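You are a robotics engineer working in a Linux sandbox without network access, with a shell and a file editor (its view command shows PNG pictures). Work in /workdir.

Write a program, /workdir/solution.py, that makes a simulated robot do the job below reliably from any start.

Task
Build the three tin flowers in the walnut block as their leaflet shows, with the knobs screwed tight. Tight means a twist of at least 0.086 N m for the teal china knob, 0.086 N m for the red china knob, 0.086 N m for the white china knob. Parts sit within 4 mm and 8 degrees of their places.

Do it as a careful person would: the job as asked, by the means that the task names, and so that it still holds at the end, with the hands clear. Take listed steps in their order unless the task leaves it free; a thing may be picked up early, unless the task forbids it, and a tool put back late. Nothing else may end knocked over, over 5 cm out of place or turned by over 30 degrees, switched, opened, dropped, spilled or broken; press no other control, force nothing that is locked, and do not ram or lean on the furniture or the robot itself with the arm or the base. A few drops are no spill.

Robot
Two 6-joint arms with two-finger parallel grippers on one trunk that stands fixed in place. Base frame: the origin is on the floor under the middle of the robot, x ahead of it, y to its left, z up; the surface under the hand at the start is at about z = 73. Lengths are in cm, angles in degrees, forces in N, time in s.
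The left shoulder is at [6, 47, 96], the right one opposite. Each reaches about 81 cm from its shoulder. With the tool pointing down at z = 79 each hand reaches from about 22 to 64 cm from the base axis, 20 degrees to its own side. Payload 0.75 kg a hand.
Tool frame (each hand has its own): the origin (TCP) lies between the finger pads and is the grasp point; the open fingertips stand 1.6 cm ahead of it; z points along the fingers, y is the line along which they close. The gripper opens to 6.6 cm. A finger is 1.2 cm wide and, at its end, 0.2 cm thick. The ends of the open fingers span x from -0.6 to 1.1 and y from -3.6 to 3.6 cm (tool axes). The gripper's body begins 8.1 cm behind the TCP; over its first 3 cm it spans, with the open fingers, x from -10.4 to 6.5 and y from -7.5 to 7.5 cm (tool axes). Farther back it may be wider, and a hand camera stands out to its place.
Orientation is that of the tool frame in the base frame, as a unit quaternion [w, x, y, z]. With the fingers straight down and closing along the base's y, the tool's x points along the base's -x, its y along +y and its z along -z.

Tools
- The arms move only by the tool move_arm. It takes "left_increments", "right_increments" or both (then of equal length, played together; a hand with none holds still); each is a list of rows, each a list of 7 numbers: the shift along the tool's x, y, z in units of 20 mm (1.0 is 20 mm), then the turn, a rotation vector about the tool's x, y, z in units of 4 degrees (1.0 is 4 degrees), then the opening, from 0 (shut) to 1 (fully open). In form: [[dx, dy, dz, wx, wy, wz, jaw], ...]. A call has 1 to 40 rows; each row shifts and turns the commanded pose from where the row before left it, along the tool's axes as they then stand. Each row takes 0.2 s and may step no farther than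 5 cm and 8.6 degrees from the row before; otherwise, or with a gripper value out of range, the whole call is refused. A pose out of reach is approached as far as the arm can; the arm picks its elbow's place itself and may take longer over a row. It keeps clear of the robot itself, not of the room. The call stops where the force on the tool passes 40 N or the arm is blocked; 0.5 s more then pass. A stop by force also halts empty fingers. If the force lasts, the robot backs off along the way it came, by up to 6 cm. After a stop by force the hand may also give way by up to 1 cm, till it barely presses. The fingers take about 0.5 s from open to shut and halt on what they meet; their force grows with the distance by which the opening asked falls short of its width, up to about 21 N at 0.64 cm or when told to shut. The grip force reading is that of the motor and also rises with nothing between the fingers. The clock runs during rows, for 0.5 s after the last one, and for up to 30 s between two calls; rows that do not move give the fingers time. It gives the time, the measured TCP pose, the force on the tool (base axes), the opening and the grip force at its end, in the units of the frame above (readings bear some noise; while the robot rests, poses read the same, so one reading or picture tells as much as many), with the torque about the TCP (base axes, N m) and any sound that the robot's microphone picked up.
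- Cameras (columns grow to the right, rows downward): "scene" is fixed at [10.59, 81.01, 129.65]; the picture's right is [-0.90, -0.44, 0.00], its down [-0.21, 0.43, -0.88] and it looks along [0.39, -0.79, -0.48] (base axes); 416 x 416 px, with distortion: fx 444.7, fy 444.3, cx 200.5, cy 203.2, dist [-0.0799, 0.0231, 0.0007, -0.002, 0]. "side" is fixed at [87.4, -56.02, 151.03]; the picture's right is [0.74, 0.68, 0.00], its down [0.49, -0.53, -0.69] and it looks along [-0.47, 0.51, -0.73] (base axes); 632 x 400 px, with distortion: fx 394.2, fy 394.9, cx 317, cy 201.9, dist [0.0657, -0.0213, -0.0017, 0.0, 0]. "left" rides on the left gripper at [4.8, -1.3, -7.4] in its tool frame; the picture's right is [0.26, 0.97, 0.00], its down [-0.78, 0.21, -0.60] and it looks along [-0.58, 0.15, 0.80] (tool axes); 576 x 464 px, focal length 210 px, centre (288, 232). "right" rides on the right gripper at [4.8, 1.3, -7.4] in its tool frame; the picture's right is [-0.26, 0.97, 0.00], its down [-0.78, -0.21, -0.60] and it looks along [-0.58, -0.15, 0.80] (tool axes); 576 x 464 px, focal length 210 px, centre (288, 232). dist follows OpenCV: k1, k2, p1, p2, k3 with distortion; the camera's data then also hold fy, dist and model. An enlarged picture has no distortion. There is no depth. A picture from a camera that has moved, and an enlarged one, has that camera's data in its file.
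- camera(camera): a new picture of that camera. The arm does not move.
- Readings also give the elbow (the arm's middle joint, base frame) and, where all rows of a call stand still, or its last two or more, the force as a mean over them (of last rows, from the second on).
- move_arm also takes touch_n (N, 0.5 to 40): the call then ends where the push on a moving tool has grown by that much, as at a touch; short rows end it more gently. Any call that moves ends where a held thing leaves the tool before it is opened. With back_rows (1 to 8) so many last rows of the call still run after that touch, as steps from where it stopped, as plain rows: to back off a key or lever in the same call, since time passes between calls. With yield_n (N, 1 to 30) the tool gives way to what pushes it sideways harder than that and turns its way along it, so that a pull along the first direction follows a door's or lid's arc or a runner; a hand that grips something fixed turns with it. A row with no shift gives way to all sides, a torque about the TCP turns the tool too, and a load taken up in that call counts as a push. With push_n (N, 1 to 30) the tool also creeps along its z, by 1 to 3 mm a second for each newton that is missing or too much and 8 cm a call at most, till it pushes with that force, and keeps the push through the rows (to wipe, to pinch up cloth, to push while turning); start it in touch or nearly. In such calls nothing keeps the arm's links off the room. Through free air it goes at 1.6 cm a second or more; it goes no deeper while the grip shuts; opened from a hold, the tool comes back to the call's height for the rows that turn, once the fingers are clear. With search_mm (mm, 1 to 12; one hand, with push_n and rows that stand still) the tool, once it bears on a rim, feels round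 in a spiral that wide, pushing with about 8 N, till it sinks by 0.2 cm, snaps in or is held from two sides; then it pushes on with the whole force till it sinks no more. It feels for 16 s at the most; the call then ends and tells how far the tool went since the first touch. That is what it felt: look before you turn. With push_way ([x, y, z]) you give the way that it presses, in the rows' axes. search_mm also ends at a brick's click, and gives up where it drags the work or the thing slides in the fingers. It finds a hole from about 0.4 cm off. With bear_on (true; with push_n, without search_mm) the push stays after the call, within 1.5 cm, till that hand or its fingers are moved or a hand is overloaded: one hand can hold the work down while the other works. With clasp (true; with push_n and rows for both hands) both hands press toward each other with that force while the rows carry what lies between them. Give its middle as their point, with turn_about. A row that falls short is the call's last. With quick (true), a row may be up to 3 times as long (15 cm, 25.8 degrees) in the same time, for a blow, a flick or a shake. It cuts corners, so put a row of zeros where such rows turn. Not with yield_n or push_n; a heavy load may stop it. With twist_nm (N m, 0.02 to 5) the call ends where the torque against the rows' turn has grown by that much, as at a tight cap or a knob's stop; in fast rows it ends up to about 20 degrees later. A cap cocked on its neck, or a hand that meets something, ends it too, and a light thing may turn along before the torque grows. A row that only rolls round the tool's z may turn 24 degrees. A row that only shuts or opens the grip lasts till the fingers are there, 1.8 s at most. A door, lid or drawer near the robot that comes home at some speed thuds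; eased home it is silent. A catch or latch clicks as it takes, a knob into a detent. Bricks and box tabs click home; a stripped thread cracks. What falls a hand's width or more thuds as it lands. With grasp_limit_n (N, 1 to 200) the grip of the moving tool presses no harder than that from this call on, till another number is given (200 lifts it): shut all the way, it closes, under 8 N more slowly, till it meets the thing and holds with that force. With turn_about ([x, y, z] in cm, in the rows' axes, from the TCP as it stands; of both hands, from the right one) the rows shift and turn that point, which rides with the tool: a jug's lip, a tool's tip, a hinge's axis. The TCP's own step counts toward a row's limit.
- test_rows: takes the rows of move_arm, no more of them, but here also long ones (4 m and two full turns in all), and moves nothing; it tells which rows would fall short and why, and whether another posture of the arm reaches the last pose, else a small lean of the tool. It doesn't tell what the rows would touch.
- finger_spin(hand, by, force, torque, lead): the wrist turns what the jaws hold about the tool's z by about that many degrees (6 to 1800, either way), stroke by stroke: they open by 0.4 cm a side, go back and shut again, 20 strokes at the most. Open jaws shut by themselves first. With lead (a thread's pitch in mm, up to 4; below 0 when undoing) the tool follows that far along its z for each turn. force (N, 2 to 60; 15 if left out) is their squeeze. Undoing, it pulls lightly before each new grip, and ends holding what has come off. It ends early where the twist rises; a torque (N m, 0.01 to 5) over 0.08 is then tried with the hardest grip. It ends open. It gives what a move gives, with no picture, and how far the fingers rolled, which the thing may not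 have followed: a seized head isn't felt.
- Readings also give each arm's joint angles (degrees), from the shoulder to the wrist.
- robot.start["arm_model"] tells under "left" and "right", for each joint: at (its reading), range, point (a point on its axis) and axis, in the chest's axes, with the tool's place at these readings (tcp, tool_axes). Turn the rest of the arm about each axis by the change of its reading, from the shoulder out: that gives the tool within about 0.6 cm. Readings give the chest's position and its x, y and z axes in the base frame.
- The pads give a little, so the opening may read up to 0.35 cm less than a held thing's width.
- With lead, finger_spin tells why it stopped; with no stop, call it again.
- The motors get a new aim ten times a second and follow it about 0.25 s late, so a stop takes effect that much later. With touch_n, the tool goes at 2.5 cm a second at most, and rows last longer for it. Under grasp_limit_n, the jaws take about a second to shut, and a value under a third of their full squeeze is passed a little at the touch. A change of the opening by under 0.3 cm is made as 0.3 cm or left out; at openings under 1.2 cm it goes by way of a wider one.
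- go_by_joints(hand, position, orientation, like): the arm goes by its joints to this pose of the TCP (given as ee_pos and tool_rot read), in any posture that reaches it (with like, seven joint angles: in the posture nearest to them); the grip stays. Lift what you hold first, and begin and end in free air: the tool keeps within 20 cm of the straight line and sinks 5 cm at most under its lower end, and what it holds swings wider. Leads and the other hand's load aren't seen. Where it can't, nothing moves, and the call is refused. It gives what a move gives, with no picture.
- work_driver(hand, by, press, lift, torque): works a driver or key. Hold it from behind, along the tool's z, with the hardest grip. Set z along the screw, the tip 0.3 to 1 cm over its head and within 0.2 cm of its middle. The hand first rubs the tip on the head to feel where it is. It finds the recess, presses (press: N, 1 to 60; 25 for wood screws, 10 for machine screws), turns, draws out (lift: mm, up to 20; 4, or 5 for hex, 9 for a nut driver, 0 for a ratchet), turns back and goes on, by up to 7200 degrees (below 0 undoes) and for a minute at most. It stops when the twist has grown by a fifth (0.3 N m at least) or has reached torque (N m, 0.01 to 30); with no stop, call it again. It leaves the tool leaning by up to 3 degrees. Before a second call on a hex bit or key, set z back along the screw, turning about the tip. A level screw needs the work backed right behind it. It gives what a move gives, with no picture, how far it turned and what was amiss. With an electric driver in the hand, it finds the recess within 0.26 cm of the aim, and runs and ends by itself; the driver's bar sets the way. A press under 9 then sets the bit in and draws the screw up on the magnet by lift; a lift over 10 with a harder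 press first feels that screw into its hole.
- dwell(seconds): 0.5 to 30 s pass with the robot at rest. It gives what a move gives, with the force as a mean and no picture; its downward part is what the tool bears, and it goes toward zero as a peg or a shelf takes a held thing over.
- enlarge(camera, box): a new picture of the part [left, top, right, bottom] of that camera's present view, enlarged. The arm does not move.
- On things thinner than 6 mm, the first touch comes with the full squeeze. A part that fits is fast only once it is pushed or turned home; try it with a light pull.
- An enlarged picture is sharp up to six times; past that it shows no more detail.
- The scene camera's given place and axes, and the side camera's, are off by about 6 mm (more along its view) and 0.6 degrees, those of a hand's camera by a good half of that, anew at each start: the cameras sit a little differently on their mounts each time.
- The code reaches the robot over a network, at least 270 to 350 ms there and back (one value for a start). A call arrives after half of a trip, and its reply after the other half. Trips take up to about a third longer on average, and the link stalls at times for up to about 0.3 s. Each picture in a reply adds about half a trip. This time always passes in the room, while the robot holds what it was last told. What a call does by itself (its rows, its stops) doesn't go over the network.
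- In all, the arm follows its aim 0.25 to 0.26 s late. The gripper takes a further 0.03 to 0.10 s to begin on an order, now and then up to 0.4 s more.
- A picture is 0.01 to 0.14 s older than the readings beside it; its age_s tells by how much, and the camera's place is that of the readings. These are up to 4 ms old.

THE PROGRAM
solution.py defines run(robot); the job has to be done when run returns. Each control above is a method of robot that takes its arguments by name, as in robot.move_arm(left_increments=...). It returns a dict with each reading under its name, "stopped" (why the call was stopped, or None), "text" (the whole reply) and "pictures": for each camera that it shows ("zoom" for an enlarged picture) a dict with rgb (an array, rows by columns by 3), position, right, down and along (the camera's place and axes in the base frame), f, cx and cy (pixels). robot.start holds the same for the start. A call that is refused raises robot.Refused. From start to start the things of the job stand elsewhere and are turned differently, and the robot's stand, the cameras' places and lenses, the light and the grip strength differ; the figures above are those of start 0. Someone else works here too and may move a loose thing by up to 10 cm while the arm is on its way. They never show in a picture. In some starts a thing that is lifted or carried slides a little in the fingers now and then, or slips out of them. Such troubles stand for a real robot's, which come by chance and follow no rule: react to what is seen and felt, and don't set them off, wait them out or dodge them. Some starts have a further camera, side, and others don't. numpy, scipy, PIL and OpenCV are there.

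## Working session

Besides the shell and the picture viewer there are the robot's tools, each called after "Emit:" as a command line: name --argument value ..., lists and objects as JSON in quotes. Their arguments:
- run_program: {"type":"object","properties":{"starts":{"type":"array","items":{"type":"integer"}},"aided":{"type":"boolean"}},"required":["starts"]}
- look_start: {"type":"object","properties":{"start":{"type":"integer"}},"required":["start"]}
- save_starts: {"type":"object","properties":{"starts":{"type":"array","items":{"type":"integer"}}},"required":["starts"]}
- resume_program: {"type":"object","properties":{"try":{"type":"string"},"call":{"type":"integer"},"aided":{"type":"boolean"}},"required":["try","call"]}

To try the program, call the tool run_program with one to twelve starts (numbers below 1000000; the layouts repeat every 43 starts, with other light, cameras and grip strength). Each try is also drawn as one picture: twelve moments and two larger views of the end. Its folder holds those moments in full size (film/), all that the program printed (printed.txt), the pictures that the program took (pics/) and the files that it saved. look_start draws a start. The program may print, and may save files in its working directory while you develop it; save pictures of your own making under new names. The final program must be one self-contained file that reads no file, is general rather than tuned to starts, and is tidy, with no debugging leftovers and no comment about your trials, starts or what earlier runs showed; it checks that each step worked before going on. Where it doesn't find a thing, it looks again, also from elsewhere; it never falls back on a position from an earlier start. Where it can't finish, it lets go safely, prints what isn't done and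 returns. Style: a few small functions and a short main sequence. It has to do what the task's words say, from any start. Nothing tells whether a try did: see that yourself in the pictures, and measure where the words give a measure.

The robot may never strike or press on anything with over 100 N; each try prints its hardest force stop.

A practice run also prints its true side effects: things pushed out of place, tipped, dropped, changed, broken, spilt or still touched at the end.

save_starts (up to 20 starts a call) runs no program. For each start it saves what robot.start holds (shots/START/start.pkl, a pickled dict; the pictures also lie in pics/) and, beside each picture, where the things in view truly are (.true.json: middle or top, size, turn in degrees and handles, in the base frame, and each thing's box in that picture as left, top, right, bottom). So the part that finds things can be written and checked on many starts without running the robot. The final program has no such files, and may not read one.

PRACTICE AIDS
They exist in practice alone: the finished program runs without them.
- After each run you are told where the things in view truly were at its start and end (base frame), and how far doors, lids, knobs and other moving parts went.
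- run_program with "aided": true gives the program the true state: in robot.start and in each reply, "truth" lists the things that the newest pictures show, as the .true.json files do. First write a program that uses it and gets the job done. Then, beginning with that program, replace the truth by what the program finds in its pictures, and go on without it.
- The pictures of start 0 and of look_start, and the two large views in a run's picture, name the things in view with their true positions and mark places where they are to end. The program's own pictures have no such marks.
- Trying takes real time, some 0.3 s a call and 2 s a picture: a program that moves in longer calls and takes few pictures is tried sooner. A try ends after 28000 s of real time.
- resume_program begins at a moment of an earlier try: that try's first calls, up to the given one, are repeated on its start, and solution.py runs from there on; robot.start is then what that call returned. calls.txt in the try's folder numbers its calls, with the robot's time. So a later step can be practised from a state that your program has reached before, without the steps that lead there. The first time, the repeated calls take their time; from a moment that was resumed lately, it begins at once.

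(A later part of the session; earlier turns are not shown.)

View /workdir/tmp/a.png

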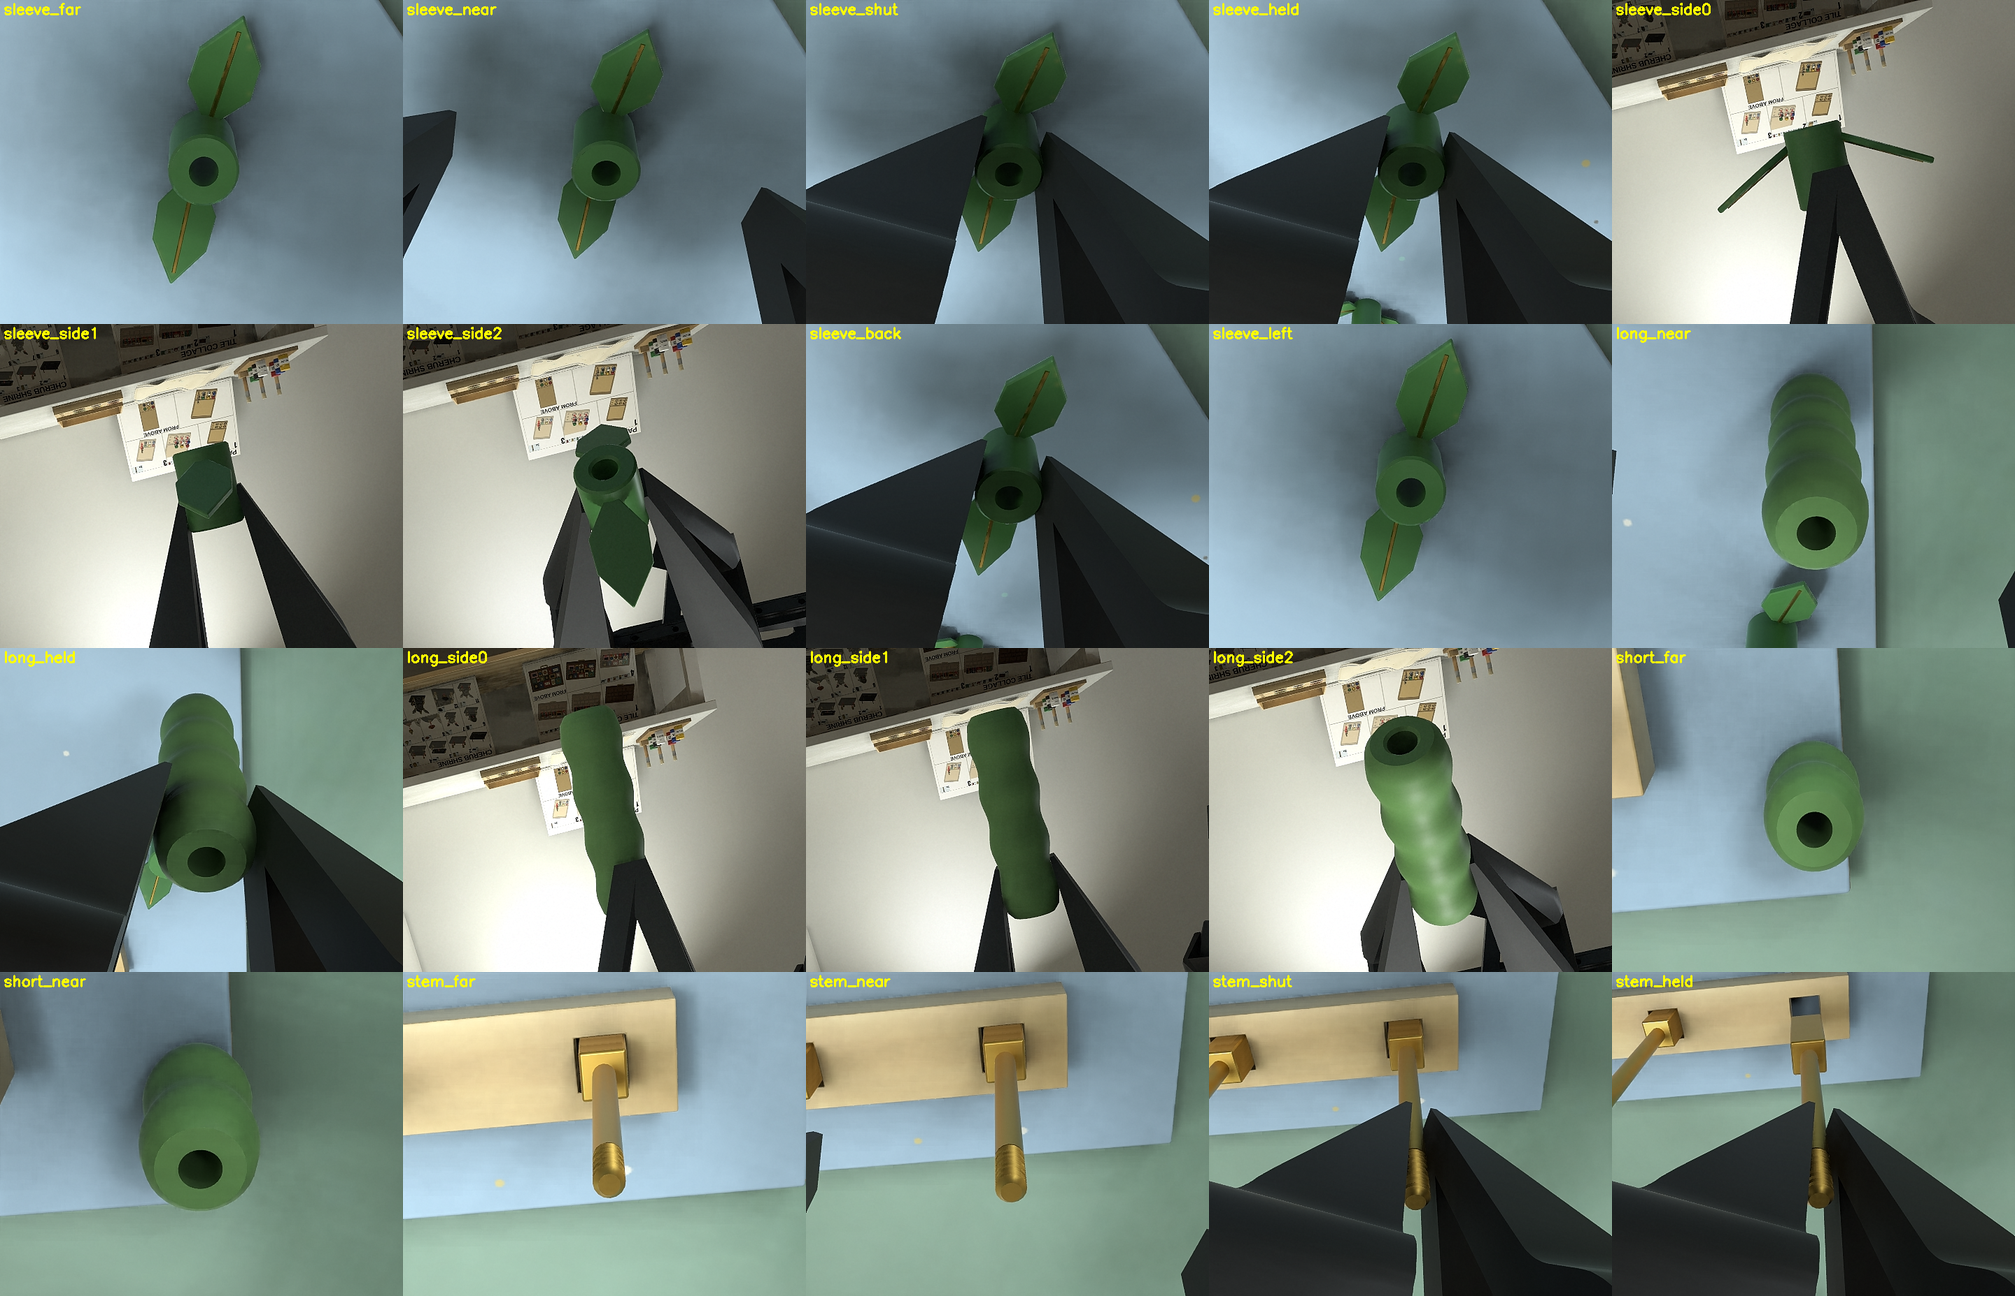

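```bash
cd /workdir && ls && cat build.sh && wc -l src/* exp/*
```

```text
__pycache__
build.sh
exp
lib0.py
mont.py
pics
runs
shots
solution.py
src
start0
tmp
vis0.py
#!/bin/sh
# build.sh [extra]  -> solution.py
cat src/[a-y]_*.py $1 > solution.py
   76 src/a_base.py
  132 src/b_arm.py
   16 src/c_shapes.py
  105 src/d_view.py
   75 src/e_calib.py
   36 exp/common.py
   21 exp/show.py
   15 exp/survey.py
  476 total
```

```bash
cd /workdir && cat src/a_base.py src/b_arm.py
```

```text
import cv2
import numpy as np
from scipy import ndimage
from scipy.spatial.transform import Rotation

UP = np.array([0.0, 0.0, 1.0])


class Trouble(Exception):
    """A step did not work out."""


# ---------------------------------------------------------------- geometry (cm, degrees, 4 x 4 poses)

def turn(vector):
    """Rotation matrix of a rotation vector."""
    return cv2.Rodrigues(np.radians(np.asarray(vector, float)))[0]


def turn_of(matrix):
    return Rotation.from_matrix(matrix).as_rotvec(degrees=True)


def yawed(angle):
    return turn([0, 0, angle])


def pointing(heading, lean=0.0):
    """Tool orientation: fingers down, then leant toward the heading, with the camera behind them."""
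    return yawed(heading) @ turn([0, 180 - lean, 0])


def frame(position=(0, 0, 0), rotation=np.eye(3)):
    pose = np.zeros(np.broadcast_shapes(np.shape(position)[:-1], np.shape(rotation)[:-2]) + (4, 4))
    pose[..., :3, :3], pose[..., :3, 3], pose[..., 3, 3] = rotation, position, 1
    return pose


inverse = np.linalg.inv


def apply(pose, points):
    return np.asarray(points) @ pose[:3, :3].T + pose[:3, 3]


def shifted(pose, shift):
    return frame(pose[..., :3, 3] + shift, pose[..., :3, :3])


def heading_of(vector):
    return np.degrees(np.arctan2(vector[..., 1], vector[..., 0]))


def tilt_of(pose):
    """Angle between a pose's z axis and the upward direction."""
    return np.degrees(np.arccos(np.clip(pose[..., 2, 2], -1, 1)))


def wrap(angle, period=360.0):
    return (angle + period / 2) % period - period / 2


def length(vector):
    return np.linalg.norm(vector, axis=-1)


def unit(vector):
    return vector / (length(vector)[..., None] + 1e-12)


def between(start, end, step=3.0, angle=6.0):
    """Evenly spaced poses after start, up to end."""
    shift, twist = end[:3, 3] - start[:3, 3], turn_of(start[:3, :3].T @ end[:3, :3])
    count = int(max(length(shift) / step, length(twist) / angle)) + 1
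    return np.array([frame(start[:3, 3] + shift * s, start[:3, :3] @ turn(twist * s))
                     for s in np.arange(1, count + 1) / count])


# ---------------------------------------------------------------- arms

class Arm:
    """An arm's kinematics, the errors of its readings, and moves that allow for sag and friction."""

    FRICTION = np.array([0.14, 1.05, 0.42, 0.13, 0.17, 0.13])  # how far a joint trails its aim
    LIMITS = np.array([[-150, -95, 31, -120, 18, -168], [150, 67, 160, 120, 121, 168]])
    TOOL = turn([0, 90, 0])

    def __init__(self, robot, side):
        self.robot, self.side, self.sign = robot, side, 1 if side == "left" else -1
        model = robot.start["arm_model"][side]
        points = np.array([model["point"][k] for k in (1, 3, 5)] + [model["tcp"]]) + robot.start["chest position"]
        links = np.diff(points, axis=0)
        self.shoulder, (self.upper, self.fore, self.hand) = points[0], length(links)
        self.crank = model["at"][3] - np.degrees(np.arccos(unit(links[0]) @ unit(links[1])))
        self.offsets, self.base, self.mount = np.zeros(6), np.eye(4), np.eye(4)  # found by calibration
        self.jaw, self.load = 1.0, None
        self.read(robot.start)
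        self.aim = self.joints + self.sag(self.joints)

    def elbow(self, joints):
        waist, upper = np.radians(joints[..., 0]), np.radians(joints[..., 1] + self.crank)
        way = np.stack([np.cos(waist) * np.sin(upper), np.sin(waist) * np.sin(upper), np.cos(upper)], -1)
        return self.shoulder + self.upper * way

    @staticmethod
    def forearm(joints):
        angles = np.stack([joints[..., 0], joints[..., 1] + joints[..., 2] - 90], -1)
        return Rotation.from_euler("ZY", angles, degrees=True).as_matrix()

    def forward(self, joints):
        forearm = self.forearm(joints)
        tool = forearm @ Rotation.from_euler("XYX", joints[..., 3:], degrees=True).as_matrix() @ self.TOOL
        return frame(self.elbow(joints) + self.fore * forearm[..., 0] + self.hand * tool[..., 2], tool)

    def backward(self, pose):
        wrist = pose[..., :3, 3] - self.hand * pose[..., :3, 2] - self.shoulder
        cosine = (length(wrist) ** 2 - self.upper ** 2 - self.fore ** 2) / (2 * self.upper * self.fore)
        bend = np.arccos(np.clip(cosine, -1, 1))
        upper = (np.arctan2(length(wrist[..., :2]), wrist[..., 2])
                 - np.arctan2(self.fore * np.sin(bend), self.upper + self.fore * np.cos(bend)))
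        joints = np.stack([heading_of(wrist), np.degrees(upper) - self.crank, np.degrees(bend) + self.crank], -1)
        hand = np.swapaxes(self.forearm(joints), -1, -2) @ pose[..., :3, :3] @ self.TOOL.T
        return np.concatenate([joints, Rotation.from_matrix(hand).as_euler("XYX", degrees=True)], -1)

    def tool(self, joints):
        """The tool's true pose at these joint readings."""
        return self.base @ self.forward(joints + self.offsets)

    def solve(self, pose):
        """The joint readings at which the tool truly has this pose."""
        return self.backward(inverse(self.base) @ pose) - self.offsets

    def slack(self, joints):
        """Degrees left to the nearest joint limit."""
        return np.minimum(joints - self.LIMITS[0], self.LIMITS[1] - joints).min(-1)

    def sag(self, joints):
        reach = length(self.forward(joints)[..., :2, 3] - self.shoulder[:2])
        return np.multiply.outer(reach - 5, [0, -0.035, 0, 0, 0, 0]) + [0, 0, -0.3, 0, 0, 0]

    def read(self, reply):
        self.reply = reply
        rotation = Rotation.from_quat(np.roll(reply[self.side + "_tool_rot"], -1)).as_matrix()
        self.joints = self.backward(frame(reply[self.side + "_ee_pos"], rotation))
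        self.width = reply[self.side + "_grip_width"]

    @property
    def pose(self):
        return self.tool(self.joints)

    def sweep(self, start, end):
        """Joint readings evenly spaced after start, up to end."""
        poses = self.forward(np.linspace(start, end, 9))
        turns = turn_of(np.swapaxes(poses[:-1, :3, :3], 1, 2) @ poses[1:, :3, :3])
        count = int(8 * max(length(np.diff(poses[:, :3, 3], axis=0)).max() / 3.5, length(turns).max() / 7)) + 1
        return np.linspace(start, end, count + 1)[1:]

    def send(self, aims, **options):
        """Command these joint aims, as steps of the tool from the last aim."""
        rows, last = [], self.forward(self.aim)
        for target in self.forward(np.array(aims)):
            for pose in between(last, target, 4.9, 8.4):
                step, last = inverse(last) @ pose, pose
                rows.append([*step[:3, 3] / 2, *turn_of(step[:3, :3]) / 4, self.jaw])
        self.aim = np.array(aims[-1])
        for first in range(0, len(rows), 40):
            self.call(self.robot.move_arm, **{self.side + "_increments": np.array(rows[first:first + 40]).tolist()},
                      **options)
            if self.reply["stopped"]:
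                self.lose_aim()
                return False
        return True

    def call(self, control, **arguments):
        self.read(control(**arguments))

    def lose_aim(self):
        """After the robot has chosen its own aim, take that to be where the arm rests."""
        self.aim = self.joints + self.sag(self.joints)

    def follow(self, path, free=True, **options):
        """Go through these joint readings, each joint aimed ahead by its friction; False where it was stopped."""
        way, last, aims = np.zeros(6), self.joints.copy(), []
        for joints, sag in zip(path, self.sag(path)):
            moving = np.abs(joints - last) > 0.05
            way[moving], last[moving] = np.sign(joints - last)[moving], joints[moving]
            aims.append(joints + sag + way * self.FRICTION)
        if not self.send(aims + [aims[-1]] * 2 + [aims[-1] - way * self.FRICTION], **options):
            return False
        if free:
            miss = path[-1] - self.joints
            self.aim -= miss - np.clip(miss, -0.3, 0.3) * np.where(way, 0.6, 1)
        return True

    def line(self, pose, step=3.0, **options):
        return self.follow(self.solve(between(self.pose, pose, step)), **options)

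    def settle(self, pose, point=(0, 0, 0), within=0.06, tries=4):
        """Correct until a point that rides with the tool lies within so much of its place, sideways."""
        for _ in range(tries):
            miss = apply(self.pose, point) - apply(pose, point)
            if length(miss[:2]) < within and abs(miss[2]) < 0.2:
                break
            self.line(pose)

    def grip(self, opening, **options):
        self.jaw = float(np.clip(opening / 6.6, 0, 1))
        self.send([self.aim] * 2, **options)
```

```bash
cd /workdir && cat src/c_shapes.py src/d_view.py src/e_calib.py exp/common.py exp/show.py tmp/off.py tmp/vv.py
```

```text
# ---------------------------------------------------------------- what the things look like

TABLE_Z, MAT_Z = 73.0, 74.2
MAT_SIDES = np.array([16.45, 37.0, 16.45, 37.0])  # from the mat's middle: ahead, left, back, right
TABLE_SIDES = np.array([60.6, 49.4, 21.4, 69.5])
TABLE_HUE = np.array([-0.205, -0.04])  # hues are counted from the mat's


def finger_pieces(width):
    """Each finger as convex pieces in the tool frame."""
    sections = [(1.62, -0.25, 0.8, -0.12, 0.12), (-3.7, -2.4, 1.9, 0.45, 2.4), (-5.3, -2.95, 2.9, 0.6, 2.5),
                (-6.2, -2.7, 2.6, 0.7, 2.5), (-8.5, -2.1, 2.1, 0.7, 2.5)]
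    rings = [[(x, width / 2 + y, z) for x in (x0, x1) for y in (y0, y1)] for z, x0, x1, y0, y1 in sections]
    return [np.array(a + b) * [1, side, 1] for a, b in zip(rings, rings[1:]) for side in (1, -1)]


# ---------------------------------------------------------------- pictures

def hue_of(rgb):
    """Log ratios of blue and of red to green: these stay the same in light and shade."""
    logs = np.log(np.maximum(rgb, 0) + 4)
    return logs[..., [2, 0]] - logs[..., [1]]


def mat_hue(pictures):
    """The mat is the bluest large thing in sight; its hue gives a camera's colour cast."""
    rgb = np.concatenate([cv2.resize(picture, None, fx=0.25, fy=0.25, interpolation=cv2.INTER_AREA).reshape(-1, 3)
                          for picture in pictures]).astype(float)
    hues = hue_of(rgb[rgb.min(1) > 80])
    blueness = hues[:, 0] - hues[:, 1]
    centre = np.median(hues[blueness > np.percentile(blueness, 92)], 0)
    for _ in range(5):
        centre = hues[length(hues - centre) < 0.04].mean(0)
    return centre


class View:
    """A picture from a hand camera, with the state of the arm when it was taken."""

    def __init__(self, arm, picture):
        self.arm, self.joints, self.width, self.rgb = arm, arm.joints, arm.width, picture["rgb"]
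        self.focal, self.centre = picture["f"], np.array([picture["cx"], picture["cy"]]) - 0.5
        self.size = np.array(self.rgb.shape[1::-1])
        axes = Rotation.from_matrix(np.transpose([picture[name] for name in ("right", "down", "along")])).as_matrix()
        self.in_tool = inverse(arm.forward(arm.joints)) @ frame(picture["position"], axes)
        self.place()

    def place(self):
        """Work out the true poses with the arm's present calibration, and mask the fingers."""
        self.tool = self.arm.tool(self.joints)
        self.pose = self.tool @ self.in_tool @ self.arm.mount
        self.fingers = self.cover([apply(self.tool, piece) for piece in finger_pieces(self.width)])

    def project(self, points):
        local = (points - self.pose[:3, 3]) @ self.pose[:3, :3]
        return local[..., :2] / np.maximum(local[..., 2:], 0.5) * self.focal + self.centre

    def cover(self, pieces):
        """Mask of the pixels that these convex pieces cover."""
        mask = np.zeros(self.rgb.shape[:2], np.uint8)
        for piece in pieces:
            corners = np.clip(self.project(piece), -3e4, 3e4) * 16
            cv2.fillConvexPoly(mask, cv2.convexHull(corners.astype(np.int32)), 1, shift=4)
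        return mask

    def shows(self, pixels):
        inside = np.all((pixels > 1) & (pixels < self.size - 2), -1)
        return inside & (sample(self.fingers, pixels, cv2.INTER_NEAREST) == 0)

    def hue(self, rgb):
        return hue_of(rgb) - self.arm.cast


def snap(arm):
    arm.full = View(arm, arm.robot.camera(camera=arm.side)["pictures"][arm.side])
    return arm.full


def zoom(arm, points, margin=1.0):
    """An enlarged picture that takes in these points and so many cm around them."""
    whole = arm.full
    local = apply(inverse(arm.pose @ whole.in_tool @ arm.mount), points)
    depths = np.maximum(local[:, 2:], 2)
    low, high = (pick((local[:, :2] + shift) / depths, 0) * whole.focal + whole.centre
                 for pick, shift in ((np.min, -margin), (np.max, margin)))
    half = whole.size / 2 * np.clip(np.max((high - low) / whole.size), 1 / 6, 0.9)
    middle = np.clip((low + high) / 2, half, whole.size - half)
    box = [int(edge) for edge in np.r_[middle - half, middle + half].round()]
    return View(arm, arm.robot.enlarge(camera=arm.side, box=box)["pictures"]["zoom"])


def sample(image, pixels, how=cv2.INTER_LINEAR):
    if not pixels.size:
        return np.zeros(pixels.shape[:-1] + image.shape[2:], image.dtype)
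    grid = np.clip(pixels, -9, 3e4).astype(np.float32).reshape(len(pixels), -1, 2)
    values = cv2.remap(image, grid, None, how, borderMode=cv2.BORDER_REPLICATE)
    return values.reshape(pixels.shape[:-1] + image.shape[2:])


def is_mat(hue, rgb):
    return (length(hue) < 0.07) & (rgb[..., 2] > 60)


def is_table(hue, rgb):
    return (length(hue - TABLE_HUE) < 0.09) & (rgb[..., 1] > 50)


def refine(residuals, values, prior, spread, noise, rounds=3):
    """Robust least squares, with each value held near its prior by its spread."""
    values = np.array(values, float)
    for _ in range(rounds):
        errors = residuals(values) / noise
        slopes = np.array([(residuals(values + step) / noise - errors) * 1e3 for step in np.diag(spread) * 1e-3])
        start, change = (values - prior) / spread, np.zeros(len(values))
        for _ in range(4):
            weighted = slopes / (1 + (errors + change @ slopes) ** 2 / 4)
            change = -np.linalg.solve(weighted @ slopes.T + np.eye(len(values)), weighted @ errors + start)
        values += change * spread
    return values


# ---------------------------------------------------------------- calibration on the edges of mat and table

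def borders(layout):
    """Points along the edges of the mat (first half) and of the table, and their outward directions."""
    ways = np.repeat([[1, 0, 0], [0, 1, 0], [-1, 0, 0], [0, -1, 0]], 50, axis=0)
    share = np.tile(np.linspace(0.01, 0.99, 50), 4)
    points, outward = [], []
    for sides, height, yaw in ((MAT_SIDES, MAT_Z, layout[2]), (layout[4:], TABLE_Z, layout[2] + layout[3])):
        out, before, after = (np.repeat(np.roll(sides, shift), 50) for shift in (0, 1, -1))
        along = share * (before + after) - before
        pose = frame([*layout[:2], height], yawed(yaw))
        points.append(apply(pose, ways * out[:, None] + np.cross(UP, ways) * along[:, None]))
        outward.append(ways @ pose[:3, :3].T)
    return np.concatenate(points), np.concatenate(outward)


def match_borders(view, layout, reach):
    """Search across the expected edges; gives the matched points' numbers, and the lines they are seen on."""
    points, ways = borders(layout)
    pixels = view.project(points)
    numbers = np.flatnonzero(view.shows(pixels) & ((points - view.pose[:3, 3]) @ view.pose[:3, 2] > 5)
                             & ((np.arange(len(points)) < len(points) / 2) | (reach < 12)))
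    points, ways, pixels = points[numbers], ways[numbers], pixels[numbers]
    normals = unit(view.project(points + np.cross(UP, ways) * 0.01) - pixels)[:, ::-1] * [1, -1]
    normals *= np.sign(np.sum(normals * (view.project(points + ways * 0.01) - pixels), 1))[:, None]
    steps = np.arange(-reach - 8, reach + 8.1, 0.5)
    lines = pixels[:, None] + normals[:, None] * steps[:, None]
    rgb = ndimage.gaussian_filter1d(sample(view.rgb.astype(np.float32), lines), 1.5, axis=1)
    hue, seen = view.hue(rgb), view.shows(lines)
    mat, table = is_mat(hue, rgb) & seen, is_table(hue, rgb) & seen
    on_mat = (numbers < 200)[:, None]
    inner, outer = np.where(on_mat, mat, table), np.where(on_mat, table, seen & ~table & ~mat)
    fits = np.roll(inner, 5, 1) & np.roll(inner, 12, 1) & np.roll(outer, -15, 1) & (np.abs(steps) <= reach)
    change = np.gradient(rgb, axis=1)
    strength = np.where(on_mat, -change[..., 2], length(change))
    best, rows = (strength * fits).argmax(1).clip(1, len(steps) - 2), np.arange(len(numbers))
    before, peak, after = (strength[rows, best + shift] for shift in (-1, 0, 1))
    found = fits[rows, best] & (peak > 1.5) & (peak >= np.maximum(before, after))
    offsets = steps[best] + 0.25 * (before - after) / (before - 2 * peak + after - 1e-9)
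    return numbers[found], normals[found], (np.sum(pixels * normals, 1) + offsets)[found]


def calibrate(arms, views):
    """Fit each arm's joint offsets, base and camera mount, and the mat's place, to the pictures; gives the mat's pose."""
    per_arm = [1, 0.4, 0.5, 3, 3, 3] + [0.2] * 3 + [0.4] * 2 + [0.35] * 3 + [0.25] * 3
    prior = np.r_[np.zeros(34), 44, -2, 0, 0, TABLE_SIDES]
    spread = np.r_[per_arm, per_arm, 6, 8, 1.5, 1, 0.7, 0.7, 0.7, 0.7]

    def adopt(values):
        for arm, own in zip(arms, values[:34].reshape(2, 17)):
            arm.offsets, arm.mount = own[:6], frame(own[11:14], turn(own[14:]))
            arm.base = frame(arm.shoulder + own[6:9], turn([*own[9:11], 0])) @ frame(-arm.shoulder)
            mine = [view for view in views if view.arm is arm]
            for view, tool in zip(mine, arm.tool(np.array([view.joints for view in mine]))):
                view.pose = tool @ view.in_tool @ arm.mount

    def residuals(values):
        adopt(values)
        points = borders(values[34:])[0]
        return np.concatenate([np.sum(view.project(points[numbers]) * normals, 1) - places
                               for view, (numbers, normals, places) in zip(views, matches)])

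    values = prior
    for reach in (70, 50, 30, 16, 10, 5, 3):
        matches = [match_borders(view, values[34:], reach) for view in views]
        values = refine(residuals, values, prior, spread, reach / 6, rounds=2)
        errors = residuals(values)
        for view in views:
            view.place()
    calibrate.info = values, errors, matches, residuals, spread
    if len(errors) < 300 or np.median(np.abs(errors)) > 0.6:
        raise Trouble("the hand cameras could not be calibrated on the mat")
    return frame([*values[34:36], MAT_Z], yawed(values[36]))

import pickle
np.set_printoptions(precision=2,suppress=True,linewidth=200)
SURVEY=[(30,15,104,0,0),(42,14,101,-45,8),(46,24,99,10,12),(44,36,103,60,-5),(30,36,98,-20,-5),(40,32,103,-150,-5),(38,26,97,-90,12),(34,16,95,-50,-15),(44,8,96,-10,20)]
LOG={}
def keep(name,v):
    LOG[name]=dict(rgb=v.rgb,pose=v.pose,tool=v.tool,focal=v.focal,centre=v.centre,width=v.width,cast=v.arm.cast,side=v.arm.side);pickle.dump(LOG,open('views.pkl','wb'));return v
def park(arm): arm.follow(arm.sweep(arm.joints,arm.solve(frame([26,arm.sign*42,104],pointing(0)))))
def setup(robot):
    arms=[Arm(robot,'left'),Arm(robot,'right')];views=[]
    for arm in arms:
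        s=arm.sign
        for x,y,z,h,l in SURVEY:
            arm.follow(arm.sweep(arm.joints,arm.solve(frame([x,s*y,z],pointing(s*h,l)))));views.append(snap(arm))
        arm.cast=mat_hue([v.rgb for v in views[-9:]]);park(arm)
    mat=calibrate(arms,views)
    pickle.dump(dict(mat=mat,arms=[{k:x for k,x in a.__dict__.items() if k not in('robot','reply','full')} for a in arms],full=[{k:x for k,x in a.full.__dict__.items() if k!='arm'} for a in arms]),open('calib.pkl','wb'))
    return arms,mat
def restore(robot,run):
    D=pickle.load(open(f'/workdir/runs/{run}/calib.pkl','rb'));arms=[]
    for d,f in zip(D['arms'],D['full']):
        a=Arm.__new__(Arm);a.__dict__.update(d);a.robot=robot;a.read(robot.start);a.full=View.__new__(View);a.full.__dict__.update(f,arm=a);arms.append(a)
    return arms,D['mat']
def true_things(start,mat):
    import json
    T=json.load(open(f'/workdir/shots/{start}/pics/000_scene.true.json'))['things']
    t=[t for t in T if t['name']=='tall stem'][0]
    G=mat@frame([12,24.5,0])@inverse(frame([*t['centre'][:2],MAT_Z],yawed(t['yaw']+90)))
    return [(t['name'],G@frame([*t['centre'][:2],t['foot_top_z'][0]],yawed(t['yaw']))) for t in T]
def go(arm,pose,z=97):
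    if arm.pose[2,3]<z-1: arm.line(shifted(arm.pose,UP*(z-arm.pose[2,3])))
    top=shifted(pose,UP*max(0,z-pose[2,3]));q=arm.solve(top);assert arm.slack(q)>-3,(q,pose)
    arm.follow(arm.sweep(arm.joints,q))
    if pose[2,3]<z: arm.line(pose)
def state(arm,tag=''):
    r=arm.reply;s=arm.side;print(tag,'pos',arm.pose[:3,3],'w',arm.width,'grip',r[s+'_finger_force'],'F',r[s+'_force'],'M',r[s+'_torque'],r['stopped'] or '',flush=True)
def run(robot):
    arms,mat=setup(robot);T=true_things(3,mat);L,R=arms
    jobs=[(L,12,'sleeve',2.2,1.0,90),(L,8,'long',6.4,1.6,0),(L,3,'short',3.2,1.6,0),(L,1,'stem',11,2.5,0),(R,13,'tin',1.3,1.0,0),(R,14,'pinion',1.2,1.0,0),(R,15,'knob',2.2,1.4,0)]
    for arm,k,name,h,deep,rel in jobs:
        other=R if arm is L else L;P=T[k][1];print('==',T[k][0]);s=arm.sign
        head=heading_of(P[:3,0]) if name=='sleeve' else -20*s
        g=frame(P[:3,3]+UP*(h-deep+1.62),pointing(head));pts=P[:3,3]+np.outer([0,h],UP);m=3.5 if name in('sleeve','tin') else 2
        go(arm,shifted(g,UP*9));keep(name+'_far',zoom(arm,pts,m))
        arm.line(shifted(g,UP*(deep+.8)));keep(name+'_near',zoom(arm,pts,m))
        arm.line(g);arm.settle(g);state(arm,'at');arm.grip(0);state(arm,'shut');arm.grip(0);state(arm,'shut');rel=inverse(arm.pose)
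        loc=apply(rel,pts);keep(name+'_shut',zoom(arm,pts,m));LOG[name+'_rel']=rel@P
        arm.line(shifted(g,UP*5));state(arm,'up');keep(name+'_held',zoom(arm,apply(arm.pose,loc),m))
        show=frame([40,s*6,100+h/2],pointing(-s*30));go(arm,show,z=99);c=apply(arm.pose,loc).mean(0)
        O=frame(c-yawed(s*100)@[14,0,0]+UP*1,pointing(s*100,70));q=other.solve(O);print(q)
        other.follow(other.sweep(other.joints,q))
        for i,(hd,ln) in enumerate(((10,0),(-80,0),(-80,45))):
            arm.follow(arm.sweep(arm.joints,arm.solve(frame(show[:3,3],pointing(s*hd,ln)))))
            keep(f'{name}_side{i}',zoom(other,apply(arm.pose,loc),m));LOG[f'{name}_side{i}']['holder']=arm.pose
        park(other);go(arm,shifted(g,UP*4),z=99);keep(name+'_back',zoom(arm,apply(arm.pose,loc),m));state(arm,'back')
        arm.settle(shifted(g,UP*3));arm.line(shifted(g,UP*.1));state(arm,'down');arm.grip(6.6);arm.line(shifted(g,UP*8));keep(name+'_left',zoom(arm,pts,m))
        if name in('stem','knob'): go(arm,shifted(g,UP*14));park(arm)
import sys,glob,pickle,json,time; sys.path.insert(0,'/workdir')
from mont import mont
for f in sorted(glob.glob('/workdir/src/[a-y]_*.py')): exec(compile(open(f).read(),f,'exec'))
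np.set_printoptions(precision=2,suppress=True,linewidth=220,floatmode='fixed',sign=' ')
class Fake: pass
def load(run):
    D=pickle.load(open(run+'/survey.pkl','rb'));R=Fake();R.start=D['start']
    arms=[Arm(R,'left'),Arm(R,'right')];views=[]
    for e in D['log']:
        a=arms[e['side']=='right'];a.read(e['r']);views.append(View(a,e['pic']))
    for a in arms: a.cast=mat_hue([v.rgb for v in views if v.arm is a])
    return arms,views
def truth(run):
    s=int(run.split('start')[1])%43
    return json.load(open(f'/workdir/shots/{s}/pics/000_scene.true.json'))['things']
def outline(im,mask,col=(255,0,0)):
    cs,_=cv2.findContours(mask.astype('u1'),cv2.RETR_LIST,cv2.CHAIN_APPROX_NONE);cv2.drawContours(im,cs,-1,col,1);return im
import sys; sys.path.insert(0,'/workdir')
import pickle,re,cv2
from mont import mont
D=pickle.load(open(sys.argv[1]+'/views.pkl','rb'));ims=[]
for k,v in D.items():
    if isinstance(v,dict) and re.search(sys.argv[2],k):
        im=v['rgb'].copy();cv2.putText(im,k,(5,20),0,.7,(255,255,0),2);ims.append(im)
mont(ims,'tmp/a.png',int(sys.argv[3]),scale=float(sys.argv[4]))
```

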